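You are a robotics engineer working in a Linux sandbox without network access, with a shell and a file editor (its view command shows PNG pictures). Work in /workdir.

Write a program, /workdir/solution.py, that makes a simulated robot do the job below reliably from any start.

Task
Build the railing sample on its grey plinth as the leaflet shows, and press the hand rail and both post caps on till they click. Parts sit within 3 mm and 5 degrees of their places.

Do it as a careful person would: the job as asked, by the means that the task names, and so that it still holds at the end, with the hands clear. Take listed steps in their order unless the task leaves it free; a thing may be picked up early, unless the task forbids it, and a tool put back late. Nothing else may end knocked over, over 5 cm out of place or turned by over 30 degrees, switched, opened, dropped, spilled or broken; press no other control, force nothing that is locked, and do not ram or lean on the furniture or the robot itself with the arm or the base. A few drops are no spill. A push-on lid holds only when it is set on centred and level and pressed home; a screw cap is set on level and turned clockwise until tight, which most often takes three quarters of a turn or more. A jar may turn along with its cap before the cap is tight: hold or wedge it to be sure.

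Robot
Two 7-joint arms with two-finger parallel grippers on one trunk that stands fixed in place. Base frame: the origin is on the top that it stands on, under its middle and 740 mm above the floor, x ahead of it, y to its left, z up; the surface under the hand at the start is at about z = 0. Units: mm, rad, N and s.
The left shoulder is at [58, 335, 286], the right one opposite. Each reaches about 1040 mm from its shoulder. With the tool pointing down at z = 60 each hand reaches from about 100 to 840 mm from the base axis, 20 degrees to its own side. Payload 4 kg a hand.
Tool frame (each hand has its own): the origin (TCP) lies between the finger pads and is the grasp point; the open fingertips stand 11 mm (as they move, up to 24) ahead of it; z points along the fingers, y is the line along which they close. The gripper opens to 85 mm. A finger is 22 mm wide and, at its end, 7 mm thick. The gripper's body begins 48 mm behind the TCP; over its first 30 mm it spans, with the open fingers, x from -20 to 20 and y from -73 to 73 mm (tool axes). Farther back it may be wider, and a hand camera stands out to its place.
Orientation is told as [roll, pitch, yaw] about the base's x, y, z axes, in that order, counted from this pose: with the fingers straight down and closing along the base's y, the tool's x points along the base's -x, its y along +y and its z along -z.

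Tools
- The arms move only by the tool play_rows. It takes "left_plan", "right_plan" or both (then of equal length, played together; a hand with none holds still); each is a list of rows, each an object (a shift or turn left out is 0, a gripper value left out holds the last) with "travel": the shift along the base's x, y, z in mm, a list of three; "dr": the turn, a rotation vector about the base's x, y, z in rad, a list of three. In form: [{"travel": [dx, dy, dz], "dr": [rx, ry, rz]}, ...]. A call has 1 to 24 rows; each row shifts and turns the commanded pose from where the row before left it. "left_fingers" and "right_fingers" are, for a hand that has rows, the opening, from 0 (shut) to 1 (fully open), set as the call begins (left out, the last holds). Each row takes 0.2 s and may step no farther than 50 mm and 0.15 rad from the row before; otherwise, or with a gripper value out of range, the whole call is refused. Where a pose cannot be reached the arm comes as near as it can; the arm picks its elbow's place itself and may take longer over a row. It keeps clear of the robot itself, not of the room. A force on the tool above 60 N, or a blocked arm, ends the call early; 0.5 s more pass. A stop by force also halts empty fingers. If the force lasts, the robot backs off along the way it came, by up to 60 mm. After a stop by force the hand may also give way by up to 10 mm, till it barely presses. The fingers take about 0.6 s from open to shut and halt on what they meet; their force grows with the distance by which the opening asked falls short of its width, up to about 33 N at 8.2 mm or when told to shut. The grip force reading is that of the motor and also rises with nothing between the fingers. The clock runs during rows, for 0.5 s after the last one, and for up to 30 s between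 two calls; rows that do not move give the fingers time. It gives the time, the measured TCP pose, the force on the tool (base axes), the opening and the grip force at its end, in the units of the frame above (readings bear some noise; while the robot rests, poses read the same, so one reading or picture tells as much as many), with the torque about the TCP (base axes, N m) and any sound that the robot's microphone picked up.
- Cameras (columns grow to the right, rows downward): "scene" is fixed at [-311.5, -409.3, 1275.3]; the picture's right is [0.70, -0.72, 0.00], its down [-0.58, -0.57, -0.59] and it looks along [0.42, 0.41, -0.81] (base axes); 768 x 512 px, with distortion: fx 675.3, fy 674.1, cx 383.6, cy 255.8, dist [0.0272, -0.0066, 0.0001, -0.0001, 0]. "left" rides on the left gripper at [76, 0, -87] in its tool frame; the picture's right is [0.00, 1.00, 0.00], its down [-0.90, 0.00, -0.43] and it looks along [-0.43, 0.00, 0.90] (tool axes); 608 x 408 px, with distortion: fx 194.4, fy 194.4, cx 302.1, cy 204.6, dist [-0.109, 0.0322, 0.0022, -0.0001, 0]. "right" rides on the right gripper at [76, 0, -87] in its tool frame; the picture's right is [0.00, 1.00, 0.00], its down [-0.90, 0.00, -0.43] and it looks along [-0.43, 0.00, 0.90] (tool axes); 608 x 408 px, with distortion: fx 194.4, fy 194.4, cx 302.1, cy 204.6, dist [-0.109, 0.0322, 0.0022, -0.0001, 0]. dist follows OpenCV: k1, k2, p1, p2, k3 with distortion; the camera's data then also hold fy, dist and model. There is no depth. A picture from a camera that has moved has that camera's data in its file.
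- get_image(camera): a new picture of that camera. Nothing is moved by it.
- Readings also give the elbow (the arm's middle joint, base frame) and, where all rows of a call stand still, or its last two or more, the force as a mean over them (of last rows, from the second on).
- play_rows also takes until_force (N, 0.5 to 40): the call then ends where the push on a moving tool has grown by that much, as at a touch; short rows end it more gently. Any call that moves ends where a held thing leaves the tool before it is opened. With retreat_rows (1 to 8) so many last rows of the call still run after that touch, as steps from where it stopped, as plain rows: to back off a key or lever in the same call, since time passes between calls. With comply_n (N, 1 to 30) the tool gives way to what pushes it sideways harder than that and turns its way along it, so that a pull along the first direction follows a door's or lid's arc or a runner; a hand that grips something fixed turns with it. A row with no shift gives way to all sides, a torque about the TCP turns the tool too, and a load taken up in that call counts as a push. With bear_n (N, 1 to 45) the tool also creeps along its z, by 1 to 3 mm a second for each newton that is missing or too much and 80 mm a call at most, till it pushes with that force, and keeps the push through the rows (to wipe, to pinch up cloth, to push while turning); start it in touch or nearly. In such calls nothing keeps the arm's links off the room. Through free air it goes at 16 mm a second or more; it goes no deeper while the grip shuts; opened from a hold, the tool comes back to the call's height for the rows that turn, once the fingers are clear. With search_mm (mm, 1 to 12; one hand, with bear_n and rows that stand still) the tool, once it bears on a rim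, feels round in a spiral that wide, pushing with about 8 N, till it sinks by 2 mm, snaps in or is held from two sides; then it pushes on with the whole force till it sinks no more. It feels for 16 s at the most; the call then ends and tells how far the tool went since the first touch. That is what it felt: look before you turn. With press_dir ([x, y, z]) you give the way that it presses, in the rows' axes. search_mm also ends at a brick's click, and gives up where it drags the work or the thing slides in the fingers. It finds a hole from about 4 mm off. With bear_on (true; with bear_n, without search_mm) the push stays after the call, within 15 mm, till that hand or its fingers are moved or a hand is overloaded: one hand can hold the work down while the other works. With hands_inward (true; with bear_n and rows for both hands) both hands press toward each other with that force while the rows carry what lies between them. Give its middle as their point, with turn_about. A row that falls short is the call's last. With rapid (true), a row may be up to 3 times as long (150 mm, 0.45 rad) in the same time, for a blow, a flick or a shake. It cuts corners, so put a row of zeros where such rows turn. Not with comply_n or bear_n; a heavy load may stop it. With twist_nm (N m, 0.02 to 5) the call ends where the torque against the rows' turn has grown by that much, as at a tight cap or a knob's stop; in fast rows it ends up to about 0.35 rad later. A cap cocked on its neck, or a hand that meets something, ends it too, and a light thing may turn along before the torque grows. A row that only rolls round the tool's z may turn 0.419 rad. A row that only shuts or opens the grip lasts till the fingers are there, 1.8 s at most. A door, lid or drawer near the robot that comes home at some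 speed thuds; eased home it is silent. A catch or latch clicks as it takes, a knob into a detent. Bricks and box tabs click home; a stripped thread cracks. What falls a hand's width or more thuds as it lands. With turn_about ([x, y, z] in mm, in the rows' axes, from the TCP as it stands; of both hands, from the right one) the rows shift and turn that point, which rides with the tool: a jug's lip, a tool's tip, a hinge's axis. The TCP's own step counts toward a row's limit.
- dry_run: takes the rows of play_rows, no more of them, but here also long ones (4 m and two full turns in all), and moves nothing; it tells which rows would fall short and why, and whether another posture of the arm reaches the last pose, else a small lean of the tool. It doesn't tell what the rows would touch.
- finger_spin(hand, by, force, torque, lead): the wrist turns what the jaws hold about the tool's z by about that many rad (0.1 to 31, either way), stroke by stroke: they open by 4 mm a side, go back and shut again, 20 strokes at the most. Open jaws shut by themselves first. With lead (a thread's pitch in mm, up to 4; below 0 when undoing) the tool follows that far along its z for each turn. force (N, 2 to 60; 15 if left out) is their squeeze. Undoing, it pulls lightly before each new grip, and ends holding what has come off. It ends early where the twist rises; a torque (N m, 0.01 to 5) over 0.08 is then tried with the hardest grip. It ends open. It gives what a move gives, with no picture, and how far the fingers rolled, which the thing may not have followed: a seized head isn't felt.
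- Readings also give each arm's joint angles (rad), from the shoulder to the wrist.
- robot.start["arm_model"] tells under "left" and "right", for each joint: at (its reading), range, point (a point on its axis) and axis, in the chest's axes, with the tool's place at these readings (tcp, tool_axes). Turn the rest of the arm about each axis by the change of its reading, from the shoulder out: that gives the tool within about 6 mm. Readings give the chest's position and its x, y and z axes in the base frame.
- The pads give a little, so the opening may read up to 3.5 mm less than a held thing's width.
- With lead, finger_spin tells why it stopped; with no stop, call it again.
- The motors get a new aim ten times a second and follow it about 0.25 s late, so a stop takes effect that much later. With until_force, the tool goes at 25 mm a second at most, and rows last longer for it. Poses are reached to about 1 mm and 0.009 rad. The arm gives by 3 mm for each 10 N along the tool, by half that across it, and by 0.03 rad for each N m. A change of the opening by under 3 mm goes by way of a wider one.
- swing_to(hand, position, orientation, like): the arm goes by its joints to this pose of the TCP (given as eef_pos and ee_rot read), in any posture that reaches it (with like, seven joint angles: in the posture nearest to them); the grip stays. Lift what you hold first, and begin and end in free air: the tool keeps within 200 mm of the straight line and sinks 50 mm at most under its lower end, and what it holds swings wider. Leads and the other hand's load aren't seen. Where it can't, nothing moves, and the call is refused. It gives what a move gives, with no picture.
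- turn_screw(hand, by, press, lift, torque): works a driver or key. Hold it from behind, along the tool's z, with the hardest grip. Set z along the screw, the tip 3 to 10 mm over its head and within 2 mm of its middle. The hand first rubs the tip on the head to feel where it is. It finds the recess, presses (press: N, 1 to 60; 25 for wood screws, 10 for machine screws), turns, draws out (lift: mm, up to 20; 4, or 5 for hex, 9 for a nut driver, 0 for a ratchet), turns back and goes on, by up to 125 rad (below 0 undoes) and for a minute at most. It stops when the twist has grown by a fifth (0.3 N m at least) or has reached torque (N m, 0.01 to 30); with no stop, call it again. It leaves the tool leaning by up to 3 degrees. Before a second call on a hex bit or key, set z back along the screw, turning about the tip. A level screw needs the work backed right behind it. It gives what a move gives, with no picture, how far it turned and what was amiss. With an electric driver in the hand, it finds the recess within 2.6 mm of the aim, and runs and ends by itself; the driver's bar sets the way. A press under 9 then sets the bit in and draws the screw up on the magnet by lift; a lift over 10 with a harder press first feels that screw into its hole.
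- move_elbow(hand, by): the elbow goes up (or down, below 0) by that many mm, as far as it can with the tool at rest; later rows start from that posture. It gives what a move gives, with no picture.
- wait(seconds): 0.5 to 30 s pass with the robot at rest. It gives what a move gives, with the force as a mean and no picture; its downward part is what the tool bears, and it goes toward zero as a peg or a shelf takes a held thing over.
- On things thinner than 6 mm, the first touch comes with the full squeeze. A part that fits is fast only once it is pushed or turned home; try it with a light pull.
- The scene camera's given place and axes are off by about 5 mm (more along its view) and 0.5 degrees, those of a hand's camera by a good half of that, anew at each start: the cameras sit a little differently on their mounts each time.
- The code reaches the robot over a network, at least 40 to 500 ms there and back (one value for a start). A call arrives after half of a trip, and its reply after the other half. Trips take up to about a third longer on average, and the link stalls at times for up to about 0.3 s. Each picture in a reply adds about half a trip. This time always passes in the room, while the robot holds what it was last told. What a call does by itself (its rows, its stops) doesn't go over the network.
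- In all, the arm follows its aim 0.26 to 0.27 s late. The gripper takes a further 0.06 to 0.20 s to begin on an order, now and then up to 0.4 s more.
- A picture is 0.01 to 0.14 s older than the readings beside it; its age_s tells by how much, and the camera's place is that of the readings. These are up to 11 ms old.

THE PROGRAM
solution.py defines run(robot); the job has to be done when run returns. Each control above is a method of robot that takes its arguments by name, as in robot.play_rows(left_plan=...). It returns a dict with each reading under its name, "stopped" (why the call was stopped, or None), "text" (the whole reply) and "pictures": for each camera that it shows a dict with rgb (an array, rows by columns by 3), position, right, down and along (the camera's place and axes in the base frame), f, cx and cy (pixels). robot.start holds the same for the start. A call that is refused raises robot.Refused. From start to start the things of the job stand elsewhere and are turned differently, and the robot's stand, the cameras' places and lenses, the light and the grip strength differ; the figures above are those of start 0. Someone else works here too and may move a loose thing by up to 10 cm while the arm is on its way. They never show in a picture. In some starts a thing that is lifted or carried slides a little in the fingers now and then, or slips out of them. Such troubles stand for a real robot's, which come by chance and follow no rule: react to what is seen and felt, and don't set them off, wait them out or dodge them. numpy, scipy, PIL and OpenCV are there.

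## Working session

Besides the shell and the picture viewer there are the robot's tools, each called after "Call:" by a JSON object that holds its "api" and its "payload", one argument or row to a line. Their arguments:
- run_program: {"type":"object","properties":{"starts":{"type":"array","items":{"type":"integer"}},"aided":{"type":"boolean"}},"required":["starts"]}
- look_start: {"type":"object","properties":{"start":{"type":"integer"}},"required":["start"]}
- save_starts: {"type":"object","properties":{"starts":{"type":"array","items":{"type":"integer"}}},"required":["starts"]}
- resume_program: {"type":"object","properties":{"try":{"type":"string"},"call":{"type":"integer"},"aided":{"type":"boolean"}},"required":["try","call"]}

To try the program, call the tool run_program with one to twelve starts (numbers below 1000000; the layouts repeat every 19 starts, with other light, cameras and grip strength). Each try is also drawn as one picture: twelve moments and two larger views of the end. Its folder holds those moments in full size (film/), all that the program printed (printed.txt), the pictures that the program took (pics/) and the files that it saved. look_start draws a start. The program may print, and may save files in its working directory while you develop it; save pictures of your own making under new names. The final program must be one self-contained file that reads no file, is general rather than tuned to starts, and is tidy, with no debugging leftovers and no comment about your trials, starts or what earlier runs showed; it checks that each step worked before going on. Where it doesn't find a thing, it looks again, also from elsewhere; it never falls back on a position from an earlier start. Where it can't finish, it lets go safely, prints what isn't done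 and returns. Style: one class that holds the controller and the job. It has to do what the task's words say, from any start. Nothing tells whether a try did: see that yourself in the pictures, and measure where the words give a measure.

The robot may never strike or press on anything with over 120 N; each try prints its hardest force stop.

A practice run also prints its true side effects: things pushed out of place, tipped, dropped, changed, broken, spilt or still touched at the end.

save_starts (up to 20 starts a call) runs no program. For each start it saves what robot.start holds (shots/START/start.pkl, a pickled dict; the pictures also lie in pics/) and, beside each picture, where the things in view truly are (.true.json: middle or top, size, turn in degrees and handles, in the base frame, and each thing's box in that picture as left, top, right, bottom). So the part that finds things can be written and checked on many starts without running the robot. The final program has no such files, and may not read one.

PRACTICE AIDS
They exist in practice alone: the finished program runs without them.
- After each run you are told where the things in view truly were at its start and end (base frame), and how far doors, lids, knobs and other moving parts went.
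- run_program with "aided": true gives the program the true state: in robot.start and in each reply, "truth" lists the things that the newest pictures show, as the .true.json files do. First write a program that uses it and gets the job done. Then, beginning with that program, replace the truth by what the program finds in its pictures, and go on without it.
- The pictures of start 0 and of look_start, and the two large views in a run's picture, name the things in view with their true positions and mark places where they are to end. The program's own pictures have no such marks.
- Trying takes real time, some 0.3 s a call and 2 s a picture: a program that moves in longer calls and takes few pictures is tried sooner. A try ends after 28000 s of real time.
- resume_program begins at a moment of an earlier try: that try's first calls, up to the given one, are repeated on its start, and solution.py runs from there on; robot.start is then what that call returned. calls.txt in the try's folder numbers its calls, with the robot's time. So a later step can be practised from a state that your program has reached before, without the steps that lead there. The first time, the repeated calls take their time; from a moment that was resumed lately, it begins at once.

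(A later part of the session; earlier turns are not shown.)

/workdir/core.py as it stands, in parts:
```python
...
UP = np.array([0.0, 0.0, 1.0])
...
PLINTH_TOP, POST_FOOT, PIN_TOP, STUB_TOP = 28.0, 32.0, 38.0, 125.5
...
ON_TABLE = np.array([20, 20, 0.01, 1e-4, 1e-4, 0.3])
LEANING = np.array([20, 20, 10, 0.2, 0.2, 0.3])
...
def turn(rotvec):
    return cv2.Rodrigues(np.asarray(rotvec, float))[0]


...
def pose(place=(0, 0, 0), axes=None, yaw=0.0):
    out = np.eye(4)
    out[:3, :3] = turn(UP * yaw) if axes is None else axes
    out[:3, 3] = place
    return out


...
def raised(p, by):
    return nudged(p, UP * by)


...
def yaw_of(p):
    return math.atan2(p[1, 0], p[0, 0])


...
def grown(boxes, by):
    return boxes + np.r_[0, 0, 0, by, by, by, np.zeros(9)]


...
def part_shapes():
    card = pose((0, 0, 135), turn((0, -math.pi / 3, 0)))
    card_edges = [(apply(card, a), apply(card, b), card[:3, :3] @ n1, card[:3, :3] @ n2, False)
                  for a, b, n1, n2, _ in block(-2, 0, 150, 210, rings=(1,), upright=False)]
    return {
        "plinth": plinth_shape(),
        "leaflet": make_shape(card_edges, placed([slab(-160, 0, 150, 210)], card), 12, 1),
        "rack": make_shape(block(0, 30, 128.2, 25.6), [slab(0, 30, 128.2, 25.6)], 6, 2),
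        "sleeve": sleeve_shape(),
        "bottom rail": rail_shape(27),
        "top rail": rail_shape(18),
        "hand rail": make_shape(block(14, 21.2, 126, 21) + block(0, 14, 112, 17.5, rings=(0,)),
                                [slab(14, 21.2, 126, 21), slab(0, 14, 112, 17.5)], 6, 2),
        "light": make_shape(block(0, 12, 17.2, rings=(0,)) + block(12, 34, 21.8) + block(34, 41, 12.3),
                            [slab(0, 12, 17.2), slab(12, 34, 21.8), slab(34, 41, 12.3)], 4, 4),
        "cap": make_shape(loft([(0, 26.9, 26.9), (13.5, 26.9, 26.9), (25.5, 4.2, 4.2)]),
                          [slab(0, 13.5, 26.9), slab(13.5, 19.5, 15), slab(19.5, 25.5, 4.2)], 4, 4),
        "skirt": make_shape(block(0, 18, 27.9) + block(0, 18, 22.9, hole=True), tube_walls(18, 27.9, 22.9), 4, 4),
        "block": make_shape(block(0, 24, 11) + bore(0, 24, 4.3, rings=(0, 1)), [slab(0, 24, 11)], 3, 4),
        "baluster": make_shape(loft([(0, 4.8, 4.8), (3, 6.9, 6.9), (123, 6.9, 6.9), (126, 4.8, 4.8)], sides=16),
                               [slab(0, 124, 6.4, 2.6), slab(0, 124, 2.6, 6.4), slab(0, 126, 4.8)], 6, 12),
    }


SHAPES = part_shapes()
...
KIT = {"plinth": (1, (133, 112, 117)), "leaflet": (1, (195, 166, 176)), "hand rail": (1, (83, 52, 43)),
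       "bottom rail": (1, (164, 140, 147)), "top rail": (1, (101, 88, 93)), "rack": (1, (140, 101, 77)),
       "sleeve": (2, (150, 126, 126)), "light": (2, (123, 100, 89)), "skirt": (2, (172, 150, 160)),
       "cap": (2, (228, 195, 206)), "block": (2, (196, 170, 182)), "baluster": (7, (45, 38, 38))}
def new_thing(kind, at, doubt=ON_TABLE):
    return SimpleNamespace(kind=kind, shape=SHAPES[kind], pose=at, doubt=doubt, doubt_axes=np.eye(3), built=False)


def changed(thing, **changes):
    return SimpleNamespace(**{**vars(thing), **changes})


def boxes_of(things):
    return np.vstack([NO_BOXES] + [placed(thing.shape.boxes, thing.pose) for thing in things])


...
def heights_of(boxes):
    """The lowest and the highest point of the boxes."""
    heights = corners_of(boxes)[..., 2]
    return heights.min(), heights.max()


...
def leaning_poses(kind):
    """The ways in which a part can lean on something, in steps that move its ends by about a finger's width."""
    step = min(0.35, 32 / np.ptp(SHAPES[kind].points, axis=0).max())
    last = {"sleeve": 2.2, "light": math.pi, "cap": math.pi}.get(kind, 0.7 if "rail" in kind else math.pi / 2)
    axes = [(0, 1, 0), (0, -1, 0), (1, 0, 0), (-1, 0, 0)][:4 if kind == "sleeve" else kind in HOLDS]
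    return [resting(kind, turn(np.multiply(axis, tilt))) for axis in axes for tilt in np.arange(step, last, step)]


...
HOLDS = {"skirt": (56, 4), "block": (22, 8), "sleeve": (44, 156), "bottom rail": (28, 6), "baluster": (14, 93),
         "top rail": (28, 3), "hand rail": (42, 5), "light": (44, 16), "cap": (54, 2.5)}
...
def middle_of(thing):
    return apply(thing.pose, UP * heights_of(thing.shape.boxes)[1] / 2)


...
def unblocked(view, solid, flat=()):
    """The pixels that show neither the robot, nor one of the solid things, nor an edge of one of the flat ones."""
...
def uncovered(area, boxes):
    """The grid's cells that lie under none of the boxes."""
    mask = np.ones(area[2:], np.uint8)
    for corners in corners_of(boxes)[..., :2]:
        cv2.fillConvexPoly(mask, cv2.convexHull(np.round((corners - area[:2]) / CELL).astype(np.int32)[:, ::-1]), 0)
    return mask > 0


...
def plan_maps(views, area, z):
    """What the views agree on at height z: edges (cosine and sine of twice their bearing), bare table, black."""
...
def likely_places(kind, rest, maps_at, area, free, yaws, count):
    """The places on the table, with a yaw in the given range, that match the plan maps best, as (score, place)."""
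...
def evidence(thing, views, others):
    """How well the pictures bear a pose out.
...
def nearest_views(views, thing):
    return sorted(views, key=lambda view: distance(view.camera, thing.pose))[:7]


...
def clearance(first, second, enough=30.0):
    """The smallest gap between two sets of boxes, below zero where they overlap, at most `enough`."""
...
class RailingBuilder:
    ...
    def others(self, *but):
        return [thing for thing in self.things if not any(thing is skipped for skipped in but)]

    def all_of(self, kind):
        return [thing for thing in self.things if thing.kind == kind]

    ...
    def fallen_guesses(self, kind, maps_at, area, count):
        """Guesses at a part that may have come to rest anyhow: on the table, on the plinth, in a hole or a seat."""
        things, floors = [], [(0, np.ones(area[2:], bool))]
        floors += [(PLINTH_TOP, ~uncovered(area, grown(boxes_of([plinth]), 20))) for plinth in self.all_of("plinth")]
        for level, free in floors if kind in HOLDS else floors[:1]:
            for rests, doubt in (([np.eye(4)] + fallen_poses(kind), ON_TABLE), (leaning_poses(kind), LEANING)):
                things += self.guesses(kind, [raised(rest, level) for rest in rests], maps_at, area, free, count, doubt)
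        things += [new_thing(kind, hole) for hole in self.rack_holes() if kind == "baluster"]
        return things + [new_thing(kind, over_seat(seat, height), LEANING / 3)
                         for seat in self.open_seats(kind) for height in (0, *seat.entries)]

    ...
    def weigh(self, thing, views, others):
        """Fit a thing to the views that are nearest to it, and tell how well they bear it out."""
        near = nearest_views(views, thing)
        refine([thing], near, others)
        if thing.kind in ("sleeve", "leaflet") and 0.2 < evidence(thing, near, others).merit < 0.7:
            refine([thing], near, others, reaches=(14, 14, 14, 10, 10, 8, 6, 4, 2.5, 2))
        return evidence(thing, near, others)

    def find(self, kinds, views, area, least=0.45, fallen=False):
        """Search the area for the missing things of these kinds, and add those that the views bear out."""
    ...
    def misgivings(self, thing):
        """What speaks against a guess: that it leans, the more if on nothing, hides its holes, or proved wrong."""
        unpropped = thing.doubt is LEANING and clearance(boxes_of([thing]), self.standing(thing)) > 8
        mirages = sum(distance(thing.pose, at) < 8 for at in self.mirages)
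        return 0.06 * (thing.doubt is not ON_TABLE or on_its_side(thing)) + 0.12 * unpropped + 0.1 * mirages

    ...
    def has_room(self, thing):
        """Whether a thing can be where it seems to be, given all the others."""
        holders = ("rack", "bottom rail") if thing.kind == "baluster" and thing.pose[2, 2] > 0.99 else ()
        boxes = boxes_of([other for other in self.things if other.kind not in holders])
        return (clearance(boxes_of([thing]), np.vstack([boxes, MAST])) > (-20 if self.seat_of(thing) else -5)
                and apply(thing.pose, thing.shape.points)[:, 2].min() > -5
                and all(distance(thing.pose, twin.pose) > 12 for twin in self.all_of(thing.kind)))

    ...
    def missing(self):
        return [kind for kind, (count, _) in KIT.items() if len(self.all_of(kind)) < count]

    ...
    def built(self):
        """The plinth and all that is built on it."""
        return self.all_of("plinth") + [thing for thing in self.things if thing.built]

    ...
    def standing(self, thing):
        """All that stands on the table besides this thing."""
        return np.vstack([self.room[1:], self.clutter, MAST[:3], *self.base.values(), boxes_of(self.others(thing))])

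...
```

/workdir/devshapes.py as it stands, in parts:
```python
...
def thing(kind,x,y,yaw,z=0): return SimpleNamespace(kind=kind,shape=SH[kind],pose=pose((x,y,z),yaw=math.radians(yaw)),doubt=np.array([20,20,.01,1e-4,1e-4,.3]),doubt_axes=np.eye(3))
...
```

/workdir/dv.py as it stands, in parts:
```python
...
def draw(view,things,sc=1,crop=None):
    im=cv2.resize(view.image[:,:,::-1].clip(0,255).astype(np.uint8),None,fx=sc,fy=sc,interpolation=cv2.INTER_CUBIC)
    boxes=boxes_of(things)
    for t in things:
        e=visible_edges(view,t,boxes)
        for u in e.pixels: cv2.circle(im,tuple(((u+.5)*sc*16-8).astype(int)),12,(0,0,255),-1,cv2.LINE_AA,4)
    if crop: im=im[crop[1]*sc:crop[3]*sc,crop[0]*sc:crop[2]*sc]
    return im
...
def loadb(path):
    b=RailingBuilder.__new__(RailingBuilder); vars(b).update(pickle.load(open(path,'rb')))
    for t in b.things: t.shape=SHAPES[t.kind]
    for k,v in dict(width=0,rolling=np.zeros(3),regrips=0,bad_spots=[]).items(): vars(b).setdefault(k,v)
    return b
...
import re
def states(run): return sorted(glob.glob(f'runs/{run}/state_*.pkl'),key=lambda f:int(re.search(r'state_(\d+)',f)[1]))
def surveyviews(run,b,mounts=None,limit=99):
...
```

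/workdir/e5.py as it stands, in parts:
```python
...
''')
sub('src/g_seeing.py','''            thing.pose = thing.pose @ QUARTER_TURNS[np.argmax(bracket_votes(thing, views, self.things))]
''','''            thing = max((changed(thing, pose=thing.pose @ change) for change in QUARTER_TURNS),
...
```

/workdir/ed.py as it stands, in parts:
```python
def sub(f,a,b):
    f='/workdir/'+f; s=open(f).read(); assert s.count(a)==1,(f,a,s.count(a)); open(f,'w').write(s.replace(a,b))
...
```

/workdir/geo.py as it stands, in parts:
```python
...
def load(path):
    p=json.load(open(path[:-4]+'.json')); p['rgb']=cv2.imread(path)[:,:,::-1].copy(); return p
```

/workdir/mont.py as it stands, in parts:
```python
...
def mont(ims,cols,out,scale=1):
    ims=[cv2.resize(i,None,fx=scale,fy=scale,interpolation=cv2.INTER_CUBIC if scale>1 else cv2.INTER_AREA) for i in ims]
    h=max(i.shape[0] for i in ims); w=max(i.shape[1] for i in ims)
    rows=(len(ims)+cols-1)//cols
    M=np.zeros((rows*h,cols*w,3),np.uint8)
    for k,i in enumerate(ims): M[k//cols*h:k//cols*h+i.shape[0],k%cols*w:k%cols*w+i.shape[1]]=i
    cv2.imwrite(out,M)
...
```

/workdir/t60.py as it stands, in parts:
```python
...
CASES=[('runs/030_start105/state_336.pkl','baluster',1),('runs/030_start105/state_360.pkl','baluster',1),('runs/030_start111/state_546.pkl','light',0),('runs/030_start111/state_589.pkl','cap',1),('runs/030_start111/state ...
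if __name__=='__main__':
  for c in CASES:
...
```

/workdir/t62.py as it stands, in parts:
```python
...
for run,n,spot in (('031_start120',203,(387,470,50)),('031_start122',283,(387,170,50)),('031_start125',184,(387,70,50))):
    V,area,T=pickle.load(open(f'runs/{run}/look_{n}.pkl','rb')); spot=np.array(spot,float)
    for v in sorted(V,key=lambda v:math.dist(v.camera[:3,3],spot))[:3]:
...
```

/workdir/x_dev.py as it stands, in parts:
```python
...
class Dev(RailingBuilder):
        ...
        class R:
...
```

```bash
cd /workdir; cat > e6.py <<'EOF'
from ed import *
sub('g_seeing','''        """Guesses at a part that may have come to rest anyhow: on the table, on the plinth, in a hole or a seat."""
        things, floors = [], [(0, np.ones(area[2:], bool))]
        floors += [(PLINTH_TOP, ~uncovered(area, grown(boxes_of([plinth]), 20))) for plinth in self.all_of("plinth")]
        for level, free in floors if kind in HOLDS else floors[:1]:
''','''        """Guesses at a part that may have come to rest anyhow: on the table, on the work, in a hole or a seat."""
        things, floors = [], [(0, np.ones(area[2:], bool))]
        over_work = ~uncovered(area, grown(boxes_of(self.all_of("plinth")), 20))
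        tops = {round(heights_of(boxes_of([thing]))[1]) for thing in self.built()[1:] if thing.kind != "skirt"}
        if kind in HOLDS and over_work.any():
            floors += [(level, over_work) for level in [PLINTH_TOP, *tops]]
        for level, free in floors:
''')
sub('g_seeing','''        """What speaks against a guess: that it leans, the more if on nothing, hides its holes, or proved wrong."""
        unpropped = thing.doubt is LEANING and clearance(boxes_of([thing]), self.standing(thing)) > 8
''','''        """What speaks against a guess: that it leans, rests on nothing, hides its holes, or has proved wrong."""
        boxes = boxes_of([thing])
        unpropped = (thing.doubt is LEANING or heights_of(boxes)[0] > 10) and clearance(boxes, self.standing(thing)) > 8
''')
EOF
cat ed.py; ls runs/03[01]*/look_*.pkl | wc -l; ls runs/03[01]*/look_*.pkl | tr '\n' ' '
```

```text
def sub(f,a,b):
    f='/workdir/'+f; s=open(f).read(); assert s.count(a)==1,(f,a,s.count(a)); open(f,'w').write(s.replace(a,b))
def between(f,a,z,b):
    f='/workdir/'+f; s=open(f).read(); i=s.index(a); j=s.index(z,i) if z else len(s); open(f,'w').write(s[:i]+b+s[j:])
225
runs/030_start104/look_283.pkl runs/030_start104/look_368.pkl runs/030_start104/look_507.pkl runs/030_start105/look_410.pkl runs/030_start105/look_620.pkl runs/030_start106/look_510.pkl runs/030_start107/look_90.pkl runs/030_start111/look_286.pkl runs/030_start111/look_326.pkl runs/030_start111/look_439.pkl runs/030_start111/look_450.pkl runs/030_start111/look_616.pkl runs/030_start111/look_622.pkl runs/030_start111/look_631.pkl runs/030_start113/look_40.pkl runs/030_start115/look_230.pkl runs/030_start115/look_54.pkl runs/031_start116/look_1025.pkl runs/031_start116/look_1034.pkl runs/031_start116/look_1050.pkl runs/031_start116/look_1072.pkl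 runs/031_start116/look_1083.pkl runs/031_start116/look_1091.pkl runs/031_start116/look_1126.pkl runs/031_start116/look_1135.pkl runs/031_start116/look_1151.pkl runs/031_start116/look_1173.pkl runs/031_start116/look_1184.pkl runs/031_start116/look_1192.pkl runs/031_start116/look_1227.pkl runs/031_start116/look_1236.pkl runs/031_start116/look_1252.pkl runs/031_start116/look_1274.pkl runs/031_start116/look_1285.pkl runs/031_start116/look_1293.pkl runs/031_start116/look_1328.pkl runs/031_start116/look_159.pkl runs/031_start116/look_297.pkl runs/031_start116/look_313.pkl runs/031_start116/look_337.pkl runs/031_start116/look_348.pkl runs/031_start116/look_356.pkl runs/031_start116/look_393.pkl runs/031_start116/look_402.pkl runs/031_start116/look_50.pkl runs/031_start116/look_628.pkl runs/031_start116/look_644.pkl runs/031_start116/look_667.pkl runs/031_start116/look_678.pkl runs/031_start116/look_686.pkl runs/031_start116/look_722.pkl runs/031_start116/look_731.pkl runs/031_start116/look_747.pkl runs/031_start116/look_769.pkl runs/031_start116/look_780.pkl runs/031_start116/look_788.pkl runs/031_start116/look_823.pkl runs/031_start116/look_832.pkl runs/031_start116/look_848.pkl runs/031_start116/look_870.pkl runs/031_start116/look_881.pkl runs/031_start116/look_889.pkl runs/031_start116/look_924.pkl runs/031_start116/look_93.pkl runs/031_start116/look_933.pkl runs/031_start116/look_949.pkl runs/031_start116/look_971.pkl runs/031_start116/look_982.pkl runs/031_start116/look_990.pkl runs/031_start117/look_334.pkl runs/031_start117/look_462.pkl runs/031_start117/look_49.pkl runs/031_start117/look_587.pkl runs/031_start117/look_632.pkl runs/031_start118/look_130.pkl runs/031_start118/look_221.pkl runs/031_start118/look_379.pkl runs/031_start118/look_458.pkl runs/031_start118/look_49.pkl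 runs/031_start118/look_522.pkl runs/031_start118/look_641.pkl runs/031_start119/look_1007.pkl runs/031_start119/look_1012.pkl runs/031_start119/look_1018.pkl runs/031_start119/look_1026.pkl runs/031_start119/look_1033.pkl runs/031_start119/look_1037.pkl runs/031_start119/look_1049.pkl runs/031_start119/look_1054.pkl runs/031_start119/look_1060.pkl runs/031_start119/look_1068.pkl runs/031_start119/look_107.pkl runs/031_start119/look_1075.pkl runs/031_start119/look_1089.pkl runs/031_start119/look_1101.pkl runs/031_start119/look_1113.pkl runs/031_start119/look_1124.pkl runs/031_start119/look_1132.pkl runs/031_start119/look_1157.pkl runs/031_start119/look_302.pkl runs/031_start119/look_552.pkl runs/031_start119/look_572.pkl runs/031_start119/look_593.pkl runs/031_start119/look_605.pkl runs/031_start119/look_613.pkl runs/031_start119/look_648.pkl runs/031_start119/look_657.pkl runs/031_start119/look_673.pkl runs/031_start119/look_695.pkl runs/031_start119/look_707.pkl runs/031_start119/look_715.pkl runs/031_start119/look_750.pkl runs/031_start119/look_759.pkl runs/031_start119/look_775.pkl runs/031_start119/look_797.pkl runs/031_start119/look_809.pkl runs/031_start119/look_817.pkl runs/031_start119/look_852.pkl runs/031_start119/look_864.pkl runs/031_start119/look_880.pkl runs/031_start119/look_899.pkl runs/031_start119/look_910.pkl runs/031_start119/look_918.pkl runs/031_start119/look_943.pkl runs/031_start119/look_952.pkl runs/031_start119/look_969.pkl runs/031_start119/look_988.pkl runs/031_start119/look_999.pkl runs/031_start120/look_203.pkl runs/031_start120/look_233.pkl runs/031_start120/look_301.pkl runs/031_start120/look_574.pkl runs/031_start120/look_597.pkl runs/031_start121/look_135.pkl runs/031_start121/look_238.pkl runs/031_start121/look_256.pkl runs/031_start121/look_276.pkl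 runs/031_start121/look_287.pkl runs/031_start121/look_295.pkl runs/031_start121/look_333.pkl runs/031_start121/look_342.pkl runs/031_start121/look_360.pkl runs/031_start121/look_380.pkl runs/031_start121/look_391.pkl runs/031_start121/look_399.pkl runs/031_start121/look_437.pkl runs/031_start121/look_446.pkl runs/031_start121/look_464.pkl runs/031_start121/look_484.pkl runs/031_start121/look_495.pkl runs/031_start121/look_503.pkl runs/031_start121/look_537.pkl runs/031_start121/look_546.pkl runs/031_start121/look_564.pkl runs/031_start121/look_584.pkl runs/031_start121/look_595.pkl runs/031_start121/look_603.pkl runs/031_start121/look_641.pkl runs/031_start121/look_650.pkl runs/031_start121/look_668.pkl runs/031_start121/look_688.pkl runs/031_start121/look_699.pkl runs/031_start121/look_707.pkl runs/031_start121/look_71.pkl runs/031_start121/look_745.pkl runs/031_start121/look_754.pkl runs/031_start121/look_772.pkl runs/031_start121/look_792.pkl runs/031_start121/look_803.pkl runs/031_start121/look_811.pkl runs/031_start121/look_849.pkl runs/031_start121/look_858.pkl runs/031_start121/look_876.pkl runs/031_start121/look_896.pkl runs/031_start121/look_907.pkl runs/031_start121/look_915.pkl runs/031_start121/look_949.pkl runs/031_start122/look_126.pkl runs/031_start122/look_146.pkl runs/031_start122/look_186.pkl runs/031_start122/look_283.pkl runs/031_start122/look_312.pkl runs/031_start122/look_340.pkl runs/031_start122/look_366.pkl runs/031_start122/look_631.pkl runs/031_start122/look_648.pkl runs/031_start122/look_668.pkl runs/031_start122/look_732.pkl runs/031_start122/look_77.pkl runs/031_start123/look_116.pkl runs/031_start123/look_167.pkl runs/031_start123/look_258.pkl runs/031_start123/look_372.pkl runs/031_start123/look_381.pkl runs/031_start123/look_390.pkl runs/031_start123/look_399.pkl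 runs/031_start123/look_408.pkl runs/031_start123/look_417.pkl runs/031_start123/look_426.pkl runs/031_start123/look_435.pkl runs/031_start123/look_529.pkl runs/031_start123/look_596.pkl runs/031_start123/look_673.pkl runs/031_start123/look_689.pkl runs/031_start123/look_712.pkl runs/031_start123/look_758.pkl runs/031_start123/look_800.pkl runs/031_start123/look_818.pkl runs/031_start124/look_100.pkl runs/031_start124/look_323.pkl runs/031_start124/look_510.pkl runs/031_start124/look_593.pkl runs/031_start124/look_616.pkl runs/031_start125/look_184.pkl runs/031_start125/look_377.pkl runs/031_start125/look_423.pkl runs/031_start125/look_463.pkl runs/031_start125/look_505.pkl runs/031_start125/look_522.pkl runs/031_start125/look_545.pkl runs/031_start125/look_551.pkl runs/031_start125/look_556.pkl runs/031_start125/look_561.pkl runs/031_start125/look_568.pkl runs/031_start125/look_616.pkl 
```

```bash
cd /workdir; cat src/f_motion.py | sed -n 1,224p
```

```text
class RailingBuilder:
    """Drives the two arms, keeps track of the parts and builds the railing."""

    def __init__(self, robot):
        self.robot = robot
        self.state = dict(robot.start)
        chest = np.array(robot.start["chest position"])
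        self.shoulder = {hand: np.r_[robot.start["arm_model"][hand]["point"][0][:2], 0] + chest for hand in HANDS}
        self.base = {hand: np.vstack([column(*self.shoulder[hand][:2], 0, 200, 50),
                                      column(*self.shoulder[hand][:2], 200, 340, 60)]) for hand in HANDS}
        self.aim = {hand: self.tool(hand) for hand in HANDS}
        self.opening = dict.fromkeys(HANDS, OPEN)
        self.parked = dict.fromkeys(HANDS, False)
        self.hand = "right"  # the hand that moved last
        self.held = None
        self.width = 0.0  # the held part's width between the fingers
        self.in_hand = self.gripped = None  # the held part's pose in the tool's frame: now, and when it was gripped
        self.misread = np.eye(4)  # how the camera's idea of that pose is off
        self.marks = None  # where the camera last saw the held part's edges
        self.clicked = False  # whether a click was heard since the last part was picked up
        self.searches = self.regrips = 0
        self.mirages = []  # poses at which a closer look did not show what seemed to be there
        self.things = []
        self.doubtful = []  # spots round which the table has to be looked over again
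        self.failed = []  # tool poses at which a grasp or a swing came to nothing
        self.bad_spots = []  # spare places that could not be got to
        self.rolling = np.zeros(3)  # the side of a rail that was last rolled to the top
        pictures = robot.start["pictures"]
        self.white = {name: table_colour(picture["rgb"]) for name, picture in pictures.items()}
        self.mounts = {hand: np.eye(4) for hand in HANDS}
        self.camera_seat = inverse(self.tool("left")) @ camera_pose(pictures["left"])
        self.views = [self.view_of(name, picture) for name, picture in pictures.items()]
        self.far_x, self.far_y, self.room = measure_room(self.views)
        self.clutter = np.array([slab(0, 290, 2000)])

    # ------------------------------------------------------------------------ readings and plain moves

    def call(self, control, **arguments):
        """Use one of the robot's controls, take in its readings, and notice a click or a lost part."""
        reply = getattr(self.robot, control)(**arguments)
        self.state.update(reply)
        self.clicked |= any(sound in reply["text"].partition("heard:")[2] for sound in ("snap", "click"))
        if self.held is not None:
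            thing, before = self.held, self.held.pose
            thing.pose = self.tool(self.hand) @ self.in_hand
            if self.state[self.hand + "_width"] < self.width - 6 or "left the tool" in reply["text"]:
                self.held, self.aim[self.hand] = None, self.tool(self.hand)
                self.fingers(self.hand, self.width + 5)
                self.lose(thing, before if control == "swing_to" else None)
                raise Trouble(f"the {thing.kind} slipped out of the fingers")
        return reply

    def tool(self, hand):
        axes = Rotation.from_euler("xyz", self.state[hand + "_ee_rot"]).as_matrix() @ DOWN_AXES
        return pose(self.state[hand + "_eef_pos"], axes)

    def angles(self, hand):
        return np.array(self.state[hand + "_joint angles"]) * JOINT_SIGNS[hand]

    def force(self, hand):
        return float(np.linalg.norm(self.state[hand + "_contact_force"]))

    def move(self, hand, goal, control, /, **arguments):
        """Make a move and keep track of the commanded pose; tell why the move stopped early, if it did."""
        self.hand, self.parked[hand] = hand, False
        stopped = self.call(control, **arguments)["stopped"]
        self.aim[hand] = self.tool(hand) if stopped or distance(goal, self.tool(hand)) > 4 else goal
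        return stopped

    def slide(self, hand, goal, step=25.0, **guard):
        """Move the tool on a straight line."""
        shift, spin = goal[:3, 3] - self.aim[hand][:3, 3], turn_between(self.aim[hand], goal)
        count = min(24, int(max(np.linalg.norm(shift), np.linalg.norm(spin) * 200) / step) + 1)
        rows = [{"travel": (shift / count).tolist(), "dr": (spin / count).tolist()}] * count
        return self.move(hand, goal, "play_rows", **{hand + "_plan": rows}, **guard)

    def follow(self, hand, tools, **guard):
        """Move the tool gently through these poses, as far as they are in reach; tell whether all were."""
        tools = poses_between([self.aim[hand]] + tools, 15)
        for first in range(1, len(tools), 24):
            part = [self.aim[hand]] + tools[first:first + 24]
            rows = [{"travel": (b - a)[:3, 3].tolist(), "dr": turn_between(a, b).tolist()}
                    for a, b in zip(part, part[1:])]
            if len(rows) > 2 and "fall short" in self.robot.dry_run(**{hand + "_plan": rows})["text"]:
                return False
            if self.move(hand, part[-1], "play_rows", **{hand + "_plan": rows}, **guard):
                self.doubtful.append(self.tool(hand)[:2, 3])
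                raise Trouble(f"the {hand} arm was held up on its way")
            if self.aim[hand] is not part[-1]:
                return False
        return True

    def settle(self, hand, goal):
        """Move the tool to a pose in free air and take up what it falls short."""
        for _ in range(3):
            if not self.follow(hand, [goal], until_force=6):
                raise Trouble(f"the place is out of the {hand} arm's reach")
            here = self.tool(hand)
            if math.dist(goal[:2, 3], here[:2, 3]) < 0.8 and np.linalg.norm(turn_between(here, goal)) < 0.005:
                return
            self.aim[hand] = here

    def fingers(self, hand, opening):
        """Open or shut the fingers and tell how wide they end."""
        self.call("play_rows", **{hand + "_plan": [{}], hand + "_fingers": min(opening / OPEN, 1.0)})
        self.opening[hand] = max(opening, self.state[hand + "_width"])
        return self.state[hand + "_width"]

    def swing(self, hand, angles):
        tool = arm_frames(self.shoulder[hand], angles)[2]
        orientation = Rotation.from_matrix(tool[:3, :3] @ DOWN_AXES).as_euler("xyz")
        if self.move(hand, tool, "swing_to", hand=hand, position=tool[:3, 3].tolist(),
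                     orientation=orientation.tolist(), like=(angles * JOINT_SIGNS[hand]).tolist()):
            self.doubtful.append(self.tool(hand)[:2, 3])
            raise Trouble(f"the {hand} arm met something on its way")

    # ------------------------------------------------------------------------ keeping clear

    def others(self, *but):
        return [thing for thing in self.things if not any(thing is skipped for skipped in but)]

    def all_of(self, kind):
        return [thing for thing in self.things if thing.kind == kind]

    def robot_boxes(self, hand):
        return np.vstack([self.base[hand], arm_boxes(self.shoulder[hand], self.angles(hand)),
                          placed(hand_boxes(self.opening[hand]), self.tool(hand))])

    def obstacles(self, hand, but=(), other_arm=True):
        """All that stands round this arm, less the held part and the things given."""
        other = other_hand(hand)
        return np.vstack([self.room, self.clutter, MAST, self.robot_boxes(other) if other_arm else self.base[other],
                          boxes_of(self.others(self.held, *but))])

    def carried(self, hand):
        """The boxes of the hand and of what it holds, in the tool's frame."""
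        boxes = hand_boxes(self.opening[hand])
        if self.held is not None and hand == self.hand:
            return np.vstack([boxes, placed(self.held.shape.boxes, self.in_hand)])
        return boxes

    def gap(self, hand, postures, carried, obstacles):
        """The smallest gap of hand, load and arm to the obstacles over these postures."""
        shoulder = self.shoulder[hand]
        hands = np.vstack([placed(carried, arm_frames(shoulder, angles)[2]) for angles in postures])
        arms = np.vstack([arm_boxes(shoulder, angles) for angles in postures])
        return min(clearance(hands, np.vstack([obstacles, self.base[hand]])), clearance(arms, obstacles) + MARGIN)

    def swing_gap(self, hand, start, end, carried, obstacles):
        """The gap along a swing; none at all if the tool would dip on its way."""
        postures, track = swing_path(self.shoulder[hand], start, end)
        if track[:, 2].min() < min(track[0, 2], track[-1, 2]) - 40:
            return -math.inf
        return self.gap(hand, postures, carried, obstacles)

    def route(self, hand, goal, refused=()):
        """The quickest free chain of swings to these joint angles, by way of raised and upright poses."""
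        start, shoulder = self.angles(hand), self.shoulder[hand]
        carried, obstacles = self.carried(hand), self.obstacles(hand)
        gaps = [self.gap(hand, [start], carried, obstacles), max(3, self.gap(hand, [goal], carried, obstacles))]
        ends = [min(MARGIN, 0.7 * gap, gap - 1) for gap in gaps]
        shifts = [UP * rise for rise in (60, 130, 210, 300)] + [apply(side, (90, 0, 40)) for side in QUARTER_TURNS]
        nodes = [start, goal] + [arm_angles(shoulder, nudged(arm_frames(shoulder, angles)[2], shift))
                                 for angles in (start, goal) for shift in shifts]
        for share, radius, height in itertools.product((0, 0.33, 0.67, 1), (160, 240, 400, 540), (280, 400)):
            between = start + share * (goal - start)
            for roll in {between[6], start[6], goal[6]}:
                nodes.append(upright_angles(shoulder, between[0], radius, height, roll))
        nodes = [node for node in nodes if node is not None]
        queue, chains = [(0.0, 0.0, 0, 0)], {}
        while queue and 1 not in chains:
            _, spent, node, last = heapq.heappop(queue)
            leg = np.array([nodes[last], nodes[node]])
            needed = min(ends[0] if last == 0 else MARGIN, ends[1] if node == 1 else MARGIN)
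            if node in chains or node and self.swing_gap(hand, *leg, carried, obstacles) < needed:
                continue
            stops = [leg[0]] + swing_stops(shoulder, *leg)
            if node and any(np.abs(piece - other).max() < 0.3 for piece in zip(stops, stops[1:]) for other in refused):
                continue
            chains[node] = chains[last] + stops[1:] if node else []
            for onward, angles in enumerate(nodes):
                cost = spent + np.abs(angles - nodes[node]).max() + 0.1 * np.abs(angles - nodes[node]).sum() + 0.5
                heapq.heappush(queue, (cost + np.abs(goal - angles).max() + 0.5 * (onward != 1), cost, onward, node))
        return chains.get(1, [])

    def travel(self, hand, goal):
        """Bring the arm to these joint angles through free air: by another way or from higher up, if need be."""
        refused = []
        for _ in range(6):
            route = self.route(hand, goal, refused)
            try:
                for angles in route:
                    self.swing(hand, angles)
            except self.robot.Refused:
                refused.append(np.array([self.angles(hand), angles]))
                continue
            if route:
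                return
            if self.tool(hand)[2, 3] > CEILING - 10:
                break
            self.withdraw(hand, 60)
        raise Trouble(f"the {hand} arm finds no free way")

    def parking(self, hand, keep_clear):
        """A raised posture out to the arm's own side, as far round as the wall and the other arm's work allow."""
        side = 1 if hand == "left" else -1
        obstacles = np.vstack([self.obstacles(hand, other_arm=False), keep_clear])
        for heading, (radius, height) in itertools.product(np.arange(1.3, -0.7, -0.1),
                                                           ((320, 400), (200, 450), (450, 400))):
            angles = upright_angles(self.shoulder[hand], side * heading, radius, height, self.angles(hand)[6])
            if self.gap(hand, [angles], self.carried(hand), obstacles) > 1.5 * MARGIN:
                return angles
        return None

    def park(self, hand, keep_clear=NO_BOXES):
        """Take an arm out of the other one's way."""
        if not self.parked[hand] or clearance(self.robot_boxes(hand)[6:], keep_clear) < MARGIN:
            angles = self.parking(hand, keep_clear)
            if angles is None:
                raise Trouble(f"the {hand} arm cannot make room")
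            self.travel(hand, angles)
            self.parked[hand] = True
```

```bash
cd /workdir; cat > t63.py <<'EOF'
from dv import *
cv2.setNumThreads(1)
def loadlook(run,n):
    st=[s for s in states(run) if int(re.search(r'state_(\d+)',s)[1])<=n][-1]
    b=loadb(st); V,area,T=pickle.load(open(f'runs/{run}/look_{n}.pkl','rb'))
    for v in V: v.image=v.image.astype(np.float32)
    for t in T:
        t.shape=SHAPES[t.kind]
        for d in (ON_TABLE,LEANING):
            if np.array_equal(t.doubt,d): t.doubt=d
    b.things=T
    return b,V,area
def vec(v): return '('+' '.join(f'{x:.1f}' for x in v)+')'
if __name__=='__main__':
  for a in sys.argv[1:]:
    run,n=a.split(':'); n=int(n); b,V,area=loadlook(run,n); old=list(b.things); miss=b.missing(); t=time.process_time()
    b.find([k for k in KIT if k!='leaflet'],V,area,0.62,fallen=True)
    print(a,miss,len(V),f'{time.process_time()-t:.0f}s',[(x.kind,vec(middle_of(x)),vec(x.pose[:3,2]),round(math.degrees(yaw_of(x.pose))),round(evidence(x,nearest_views(V,x),b.others(x)).merit,2)) for x in b.things if not any(x is o for o in old)],flush=True)
EOF
sed -i "s/sub('g_seeing'/sub('src\/g_seeing.py'/" e6.py; python e6.py; python build.py x_dev.py; awk 'length>120' core.py
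(python t63.py 031_start116:297 031_start116:313 031_start116:628 031_start116:644 > v/a.txt 2>&1 &  python t63.py 031_start121:238 031_start121:256 031_start120:203 031_start122:283 031_start125:184 > v/b.txt 2>&1; wait); cat v/a.txt v/b.txt
```

```text
031_start116:297 ['bottom rail'] 4 9s [('bottom rail', '(385.6 64.7 65.5)', '(-0.0 -0.0 1.0)', 114, np.float64(0.9))]
031_start116:313 ['bottom rail'] 12 19s [('bottom rail', '(385.7 64.9 65.5)', '(0.0 -0.0 1.0)', 114, np.float64(0.89))]
031_start116:628 ['top rail'] 4 13s []
031_start116:644 ['top rail'] 12 24s []
031_start121:238 ['bottom rail'] 4 9s [('bottom rail', '(385.6 122.8 235.5)', '(0.0 -0.0 1.0)', 150, np.float64(0.69))]
031_start121:256 ['bottom rail'] 12 19s [('bottom rail', '(385.4 122.5 235.5)', '(0.0 -0.0 1.0)', 151, np.float64(0.65))]
031_start120:203 ['bottom rail'] 4 8s [('bottom rail', '(360.6 488.3 42.0)', '(-0.7 -0.7 0.0)', -47, np.float64(0.9))]
031_start122:283 ['bottom rail'] 4 9s [('bottom rail', '(356.7 176.1 42.0)', '(0.7 0.7 -0.0)', 137, np.float64(0.89))]
031_start125:184 ['bottom rail'] 4 9s [('bottom rail', '(369.0 84.5 41.5)', '(0.0 0.0 1.0)', 129, np.float64(0.85))]
```

```bash
cd /workdir; cat > t64.py <<'EOF'
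from t63 import *
ims=[]
for run,n,spot in (('031_start116',644,(387,70,200)),('031_start121',256,(387,123,225))):
    b,V,area=loadlook(run,n); spot=np.array(spot,float)
    print(b.all_of('plinth')[0].pose[:3,3], b.doubtful)
    for v in sorted(V,key=lambda v:math.dist(v.camera[:3,3],spot))[:6]:
        print(v.camera[:3,3])
        ims.append((v.image[:,:,::-1]*1.2).clip(0,255).astype(np.uint8))
mont(ims,3,'v/m.png',0.9)
EOF
python t64.py; grep -E "DROP|LOOK|FOUND|TROUBLE" runs/031_start116/log.txt | head -30; ls runs/031_start116 | grep -v -E "look_|state_"
```

```text
[384.01  67.8    0.59] [array([384.7 , 100.36])]
[459.05  24.04 374.29]
[308.85  23.74 373.99]
[460.23 174.05 373.49]
[309.94 173.44 374.19]
[ 459.1  -125.99  374.59]
[ 308.4  -126.1   374.39]
[387.46 -29.33   0.21] [array([384.64, 119.02])]
[460.44 196.33 380.22]
[460.    46.03 379.92]
[310.23 196.03 381.13]
[309.59  46.63 381.03]
[561.22 145.5  380.02]
[460.04 342.52 377.19]
DROP skirt (362.7 144.4 123.3)
TROUBLE #41 test drop at (339.4 144.4 150.6)
LOOK #42 [[363.0, 144.0]]
FOUND [('skirt', '(354.2 135.9 37.0)', '(-0.0 0.0 1.0)')]
TROUBLE #84 the skirt is not where it was at (234.6 181.1 51.3)
LOOK #85 [[238.0, 204.0]]
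FOUND [('skirt', '(255.8 274.2 9.0)', '(0.0 -0.0 1.0)')]
DROP block (248.9 5.0 21.8)
TROUBLE #150 test drop at (251.7 4.4 56.3)
LOOK #151 [[249.0, 5.0]]
FOUND [('block', '(221.0 5.0 11.0)', '(1.0 0.2 0.0)')]
DROP bottom rail (384.7 65.6 90.6)
TROUBLE #288 test drop at (385.4 64.5 121.9)
LOOK #289 [[385.0, 66.0]]
TROUBLE #337 in recovery not to be found: bottom rail
LOOK #338 [[385.0, 66.0]]
TROUBLE #393 in recovery not to be found: bottom rail
LOOK #394 [[385.0, 66.0]]
FOUND [('bottom rail', '(397.9 36.6 65.1)', '(0.0 -0.0 1.0)')]
TROUBLE #407 the bottom rail has been moved at (397.8 36.7 180.2)
DROP top rail (384.7 100.4 245.4)
TROUBLE #619 test drop at (384.6 100.6 273.5)
LOOK #620 [[385.0, 100.0]]
TROUBLE #667 in recovery not to be found: top rail
LOOK #668 [[385.0, 100.0]]
TROUBLE #722 in recovery not to be found: top rail
LOOK #723 [[385.0, 100.0]]
FOUND []
TROUBLE #769 no top rail is to be found
LOOK #770 [[385.0, 100.0]]
calls.txt
film
film.png
fits.pkl
log.txt
pics
printed.txt
solution.py
```

View /workdir/v/m.png

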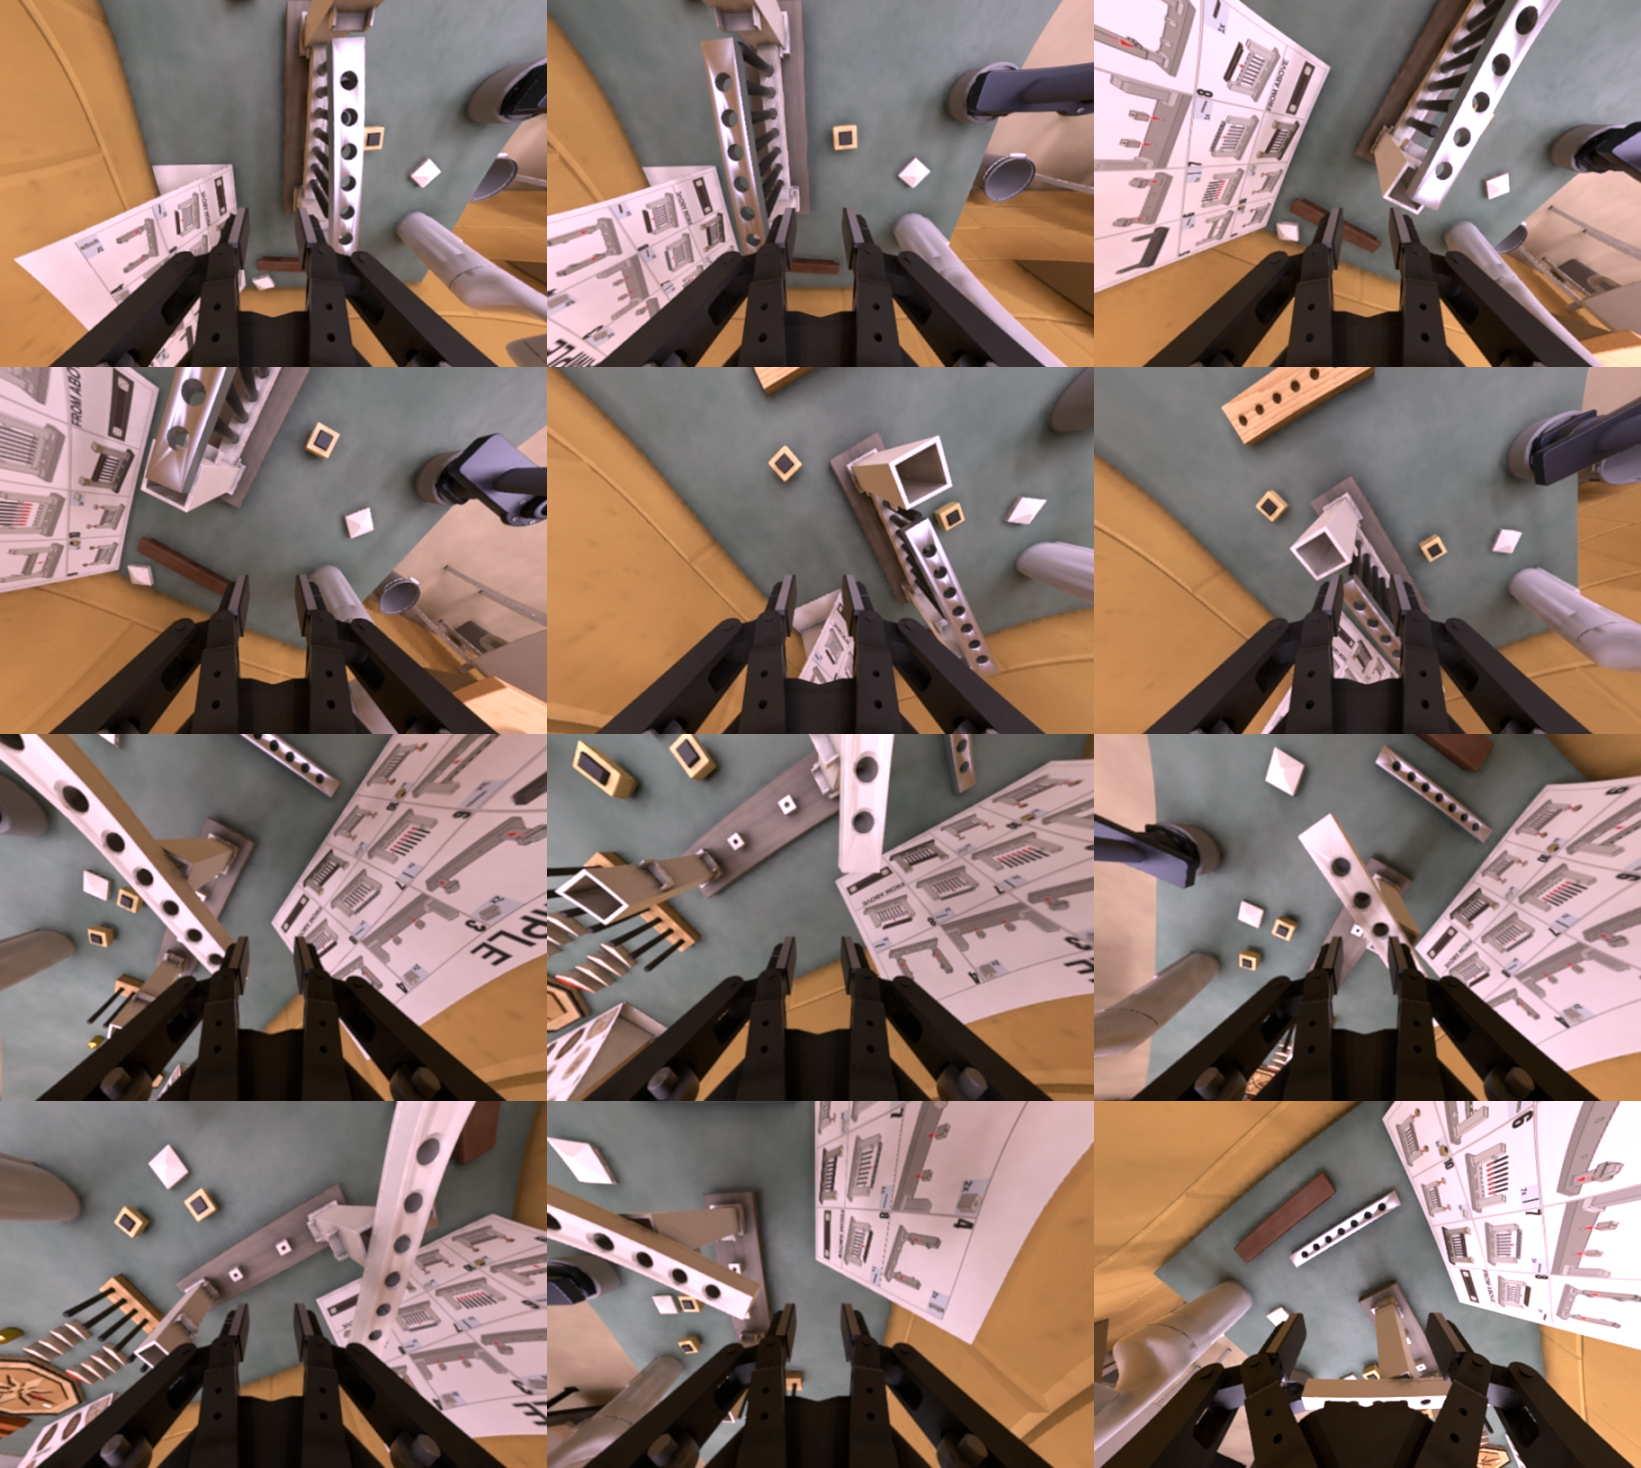

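```bash
cd /workdir; cat > t65.py <<'EOF'
from t63 import *
run,n=sys.argv[1].split(':'); b,V,area=loadlook(run,int(n)); kind=b.missing()[0]
flat = [thing for thing in b.things if thing.kind not in ("leaflet", "sleeve", "baluster")]
for view in V: view.open = unblocked(view, b.others(*flat), flat)
maps_at = functools.cache(lambda z: plan_maps(V, area, z))
G=b.fallen_guesses(kind,maps_at,area,4); R=[]
for g in G:
    p0=middle_of(g); e=b.weigh(g,V,b.things); R.append((e.merit-b.misgivings(g),e,g,p0))
R.sort(key=lambda r:-r[0]); print(len(G))
for m,e,g,p0 in R[:12]: print(f'{m:.2f} merit {e.merit:.2f} pres {e.presence:.2f} sup {e.support:.2f} seen {e.seen:.0f}',vec(p0),vec(middle_of(g)),vec(g.pose[:3,0]),vec(g.pose[:3,2]),b.has_room(g))
near=nearest_views(V,R[0][2])[:4]
mont([draw(changed(v,image=v.image*1.2),[R[0][2]]) for v in near],2,'v/m.png',1.2)
EOF
python t65.py 031_start116:628; grep -i "top rail" runs/031_start116/printed.txt | tail -3
```

```text
123
0.35 merit 0.35 pres 0.35 sup 0.36 seen 300 (429.7 67.9 62.0) (429.6 67.6 62.0) (-0.0 1.0 0.0) (0.0 -0.0 1.0) True
0.34 merit 0.40 pres 0.42 sup 0.42 seen 314 (432.2 70.4 93.4) (431.8 70.0 92.6) (-0.0 1.0 -0.3) (0.1 0.3 1.0) True
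0.33 merit 0.33 pres 0.33 sup 0.39 seen 292 (429.7 37.9 62.0) (429.6 37.6 62.0) (-0.0 1.0 0.0) (0.0 -0.0 1.0) True
0.33 merit 0.39 pres 0.40 sup 0.44 seen 238 (427.2 170.4 55.2) (427.8 169.9 53.0) (-0.0 0.9 -0.4) (0.0 0.4 0.9) False
0.31 merit 0.37 pres 0.39 sup 0.41 seen 252 (429.7 160.4 68.4) (429.5 160.6 67.3) (-0.0 1.0 -0.3) (0.1 0.3 1.0) True
0.30 merit 0.30 pres 0.57 sup 0.57 seen 85 (424.7 150.4 9.0) (425.3 147.7 9.0) (-0.0 1.0 0.0) (0.0 -0.0 1.0) False
0.28 merit 0.28 pres 0.28 sup 0.35 seen 301 (429.7 97.9 62.0) (429.8 97.8 62.0) (-0.0 1.0 -0.0) (0.0 0.0 1.0) True
0.28 merit 0.34 pres 0.34 sup 0.39 seen 278 (429.7 32.9 52.9) (429.7 32.6 53.1) (0.0 -1.0 -0.1) (0.0 -0.1 1.0) True
0.25 merit 0.31 pres 0.34 sup 0.34 seen 407 (422.2 112.9 135.2) (422.2 113.4 135.2) (0.2 0.9 -0.4) (0.1 0.4 0.9) True
0.25 merit 0.37 pres 0.37 sup 0.39 seen 342 (432.2 52.9 89.0) (432.5 52.9 89.0) (0.0 1.0 -0.0) (-0.0 0.0 1.0) True
0.23 merit 0.29 pres 0.29 sup 0.32 seen 462 (383.5 67.9 177.6) (383.5 67.9 177.1) (-0.0 1.0 0.0) (-0.0 -0.0 1.0) True
0.23 merit 0.29 pres 0.43 sup 0.50 seen 222 (432.2 67.9 42.0) (432.6 66.9 42.0) (-0.0 1.0 -0.0) (1.0 0.0 -0.0) True
Trying again: no top rail is to be found.
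Giving up: no top rail is to be found.
Not set on: 1 x top rail, 1 x hand rail, 2 x light, 2 x cap.
```

```bash
cd /workdir; cat > t66.py <<'EOF'
from t63 import *
b,V,area=loadlook('031_start116',628); kind='top rail'
print({(t.kind,round(heights_of(boxes_of([t]))[1])) for t in b.built()})
for s in (1,-1):
  for z in (205,210,215):
    g=new_thing(kind,pose((385,100,z),turn(UP*math.pi/2)@turn((0,s*0.17,0))),LEANING)
    e=b.weigh(g,V,b.things); print(s,z,f'merit {e.merit:.2f} pres {e.presence:.2f} sup {e.support:.2f} seen {e.seen:.0f}',vec(middle_of(g)),g.pose[:3,0],g.pose[:3,2],b.has_room(g),heights_of(boxes_of([g])),b.misgivings(g))
flat = [thing for thing in b.things if thing.kind not in ("leaflet", "sleeve", "baluster")]
for view in V: view.open = unblocked(view, b.others(*flat), flat)
mont([(v.image[:,:,::-1]*(0.4+0.8*v.open[...,None])).clip(0,255).astype(np.uint8) for v in V],2,'v/m.png',1)
maps_at = functools.cache(lambda z: plan_maps(V, area, z))
over = ~uncovered(area, grown(boxes_of(b.all_of("plinth")), 20))
for r in leaning_poses(kind)[:2]:
    print([(round(float(s),2),vec(p[:3,3]),round(yaw_of(p),2)) for s,p in likely_places(kind,raised(r,183),maps_at,area,over,(0,2*math.pi),4)])
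EOF
python t66.py
```

```text
{('skirt', 47), ('bottom rail', 80), ('sleeve', 223), ('block', 53), ('baluster', 184), ('plinth', 126)}
1 205 merit 0.18 pres 0.18 sup 0.31 seen 426 (385.0 101.8 213.6) [-0.    0.99 -0.17] [-0.    0.17  0.99] False (np.float64(183.3523949368848), np.float64(243.92144481207177)) 0.06
1 210 merit 0.23 pres 0.23 sup 0.31 seen 416 (385.1 101.6 218.8) [ 0.    0.99 -0.17] [0.   0.17 0.99] False (np.float64(188.20652623824378), np.float64(249.47603460166448)) 0.06
1 215 merit 0.23 pres 0.23 sup 0.28 seen 409 (384.8 101.5 223.3) [ 0.    0.99 -0.17] [0.01 0.17 0.99] False (np.float64(192.6894176010475), np.float64(253.84852907033886)) 0.06
-1 205 merit 0.15 pres 0.15 sup 0.34 seen 433 (385.1 98.1 213.3) [-0.    0.99  0.17] [-0.02 -0.17  0.99] True (np.float64(182.64987346222725), np.float64(243.94940353496068)) 0.06
-1 210 merit 0.10 pres 0.10 sup 0.32 seen 433 (385.2 98.2 218.3) [-0.    0.98  0.17] [-0.01 -0.17  0.98] True (np.float64(187.12854286332686), np.float64(249.5614384746383)) 0.06
-1 215 merit 0.13 pres 0.13 sup 0.32 seen 426 (385.1 98.4 223.2) [-0.    0.98  0.18] [-0.01 -0.18  0.98] True (np.float64(191.7822060486344), np.float64(254.6903382077876)) 0.18
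[(0.32, '(342.2 260.4 0.0)', -0.37), (0.31, '(434.7 232.9 0.0)', -3.01), (0.31, '(434.7 255.4 0.0)', -2.98), (0.31, '(437.2 207.9 0.0)', 3.09)]
[(0.4, '(317.2 -77.1 0.0)', 2.79), (0.4, '(337.2 -87.1 0.0)', 2.75), (0.39, '(437.2 -84.6 0.0)', 0.04), (0.39, '(454.7 -79.6 0.0)', 0.0)]
```

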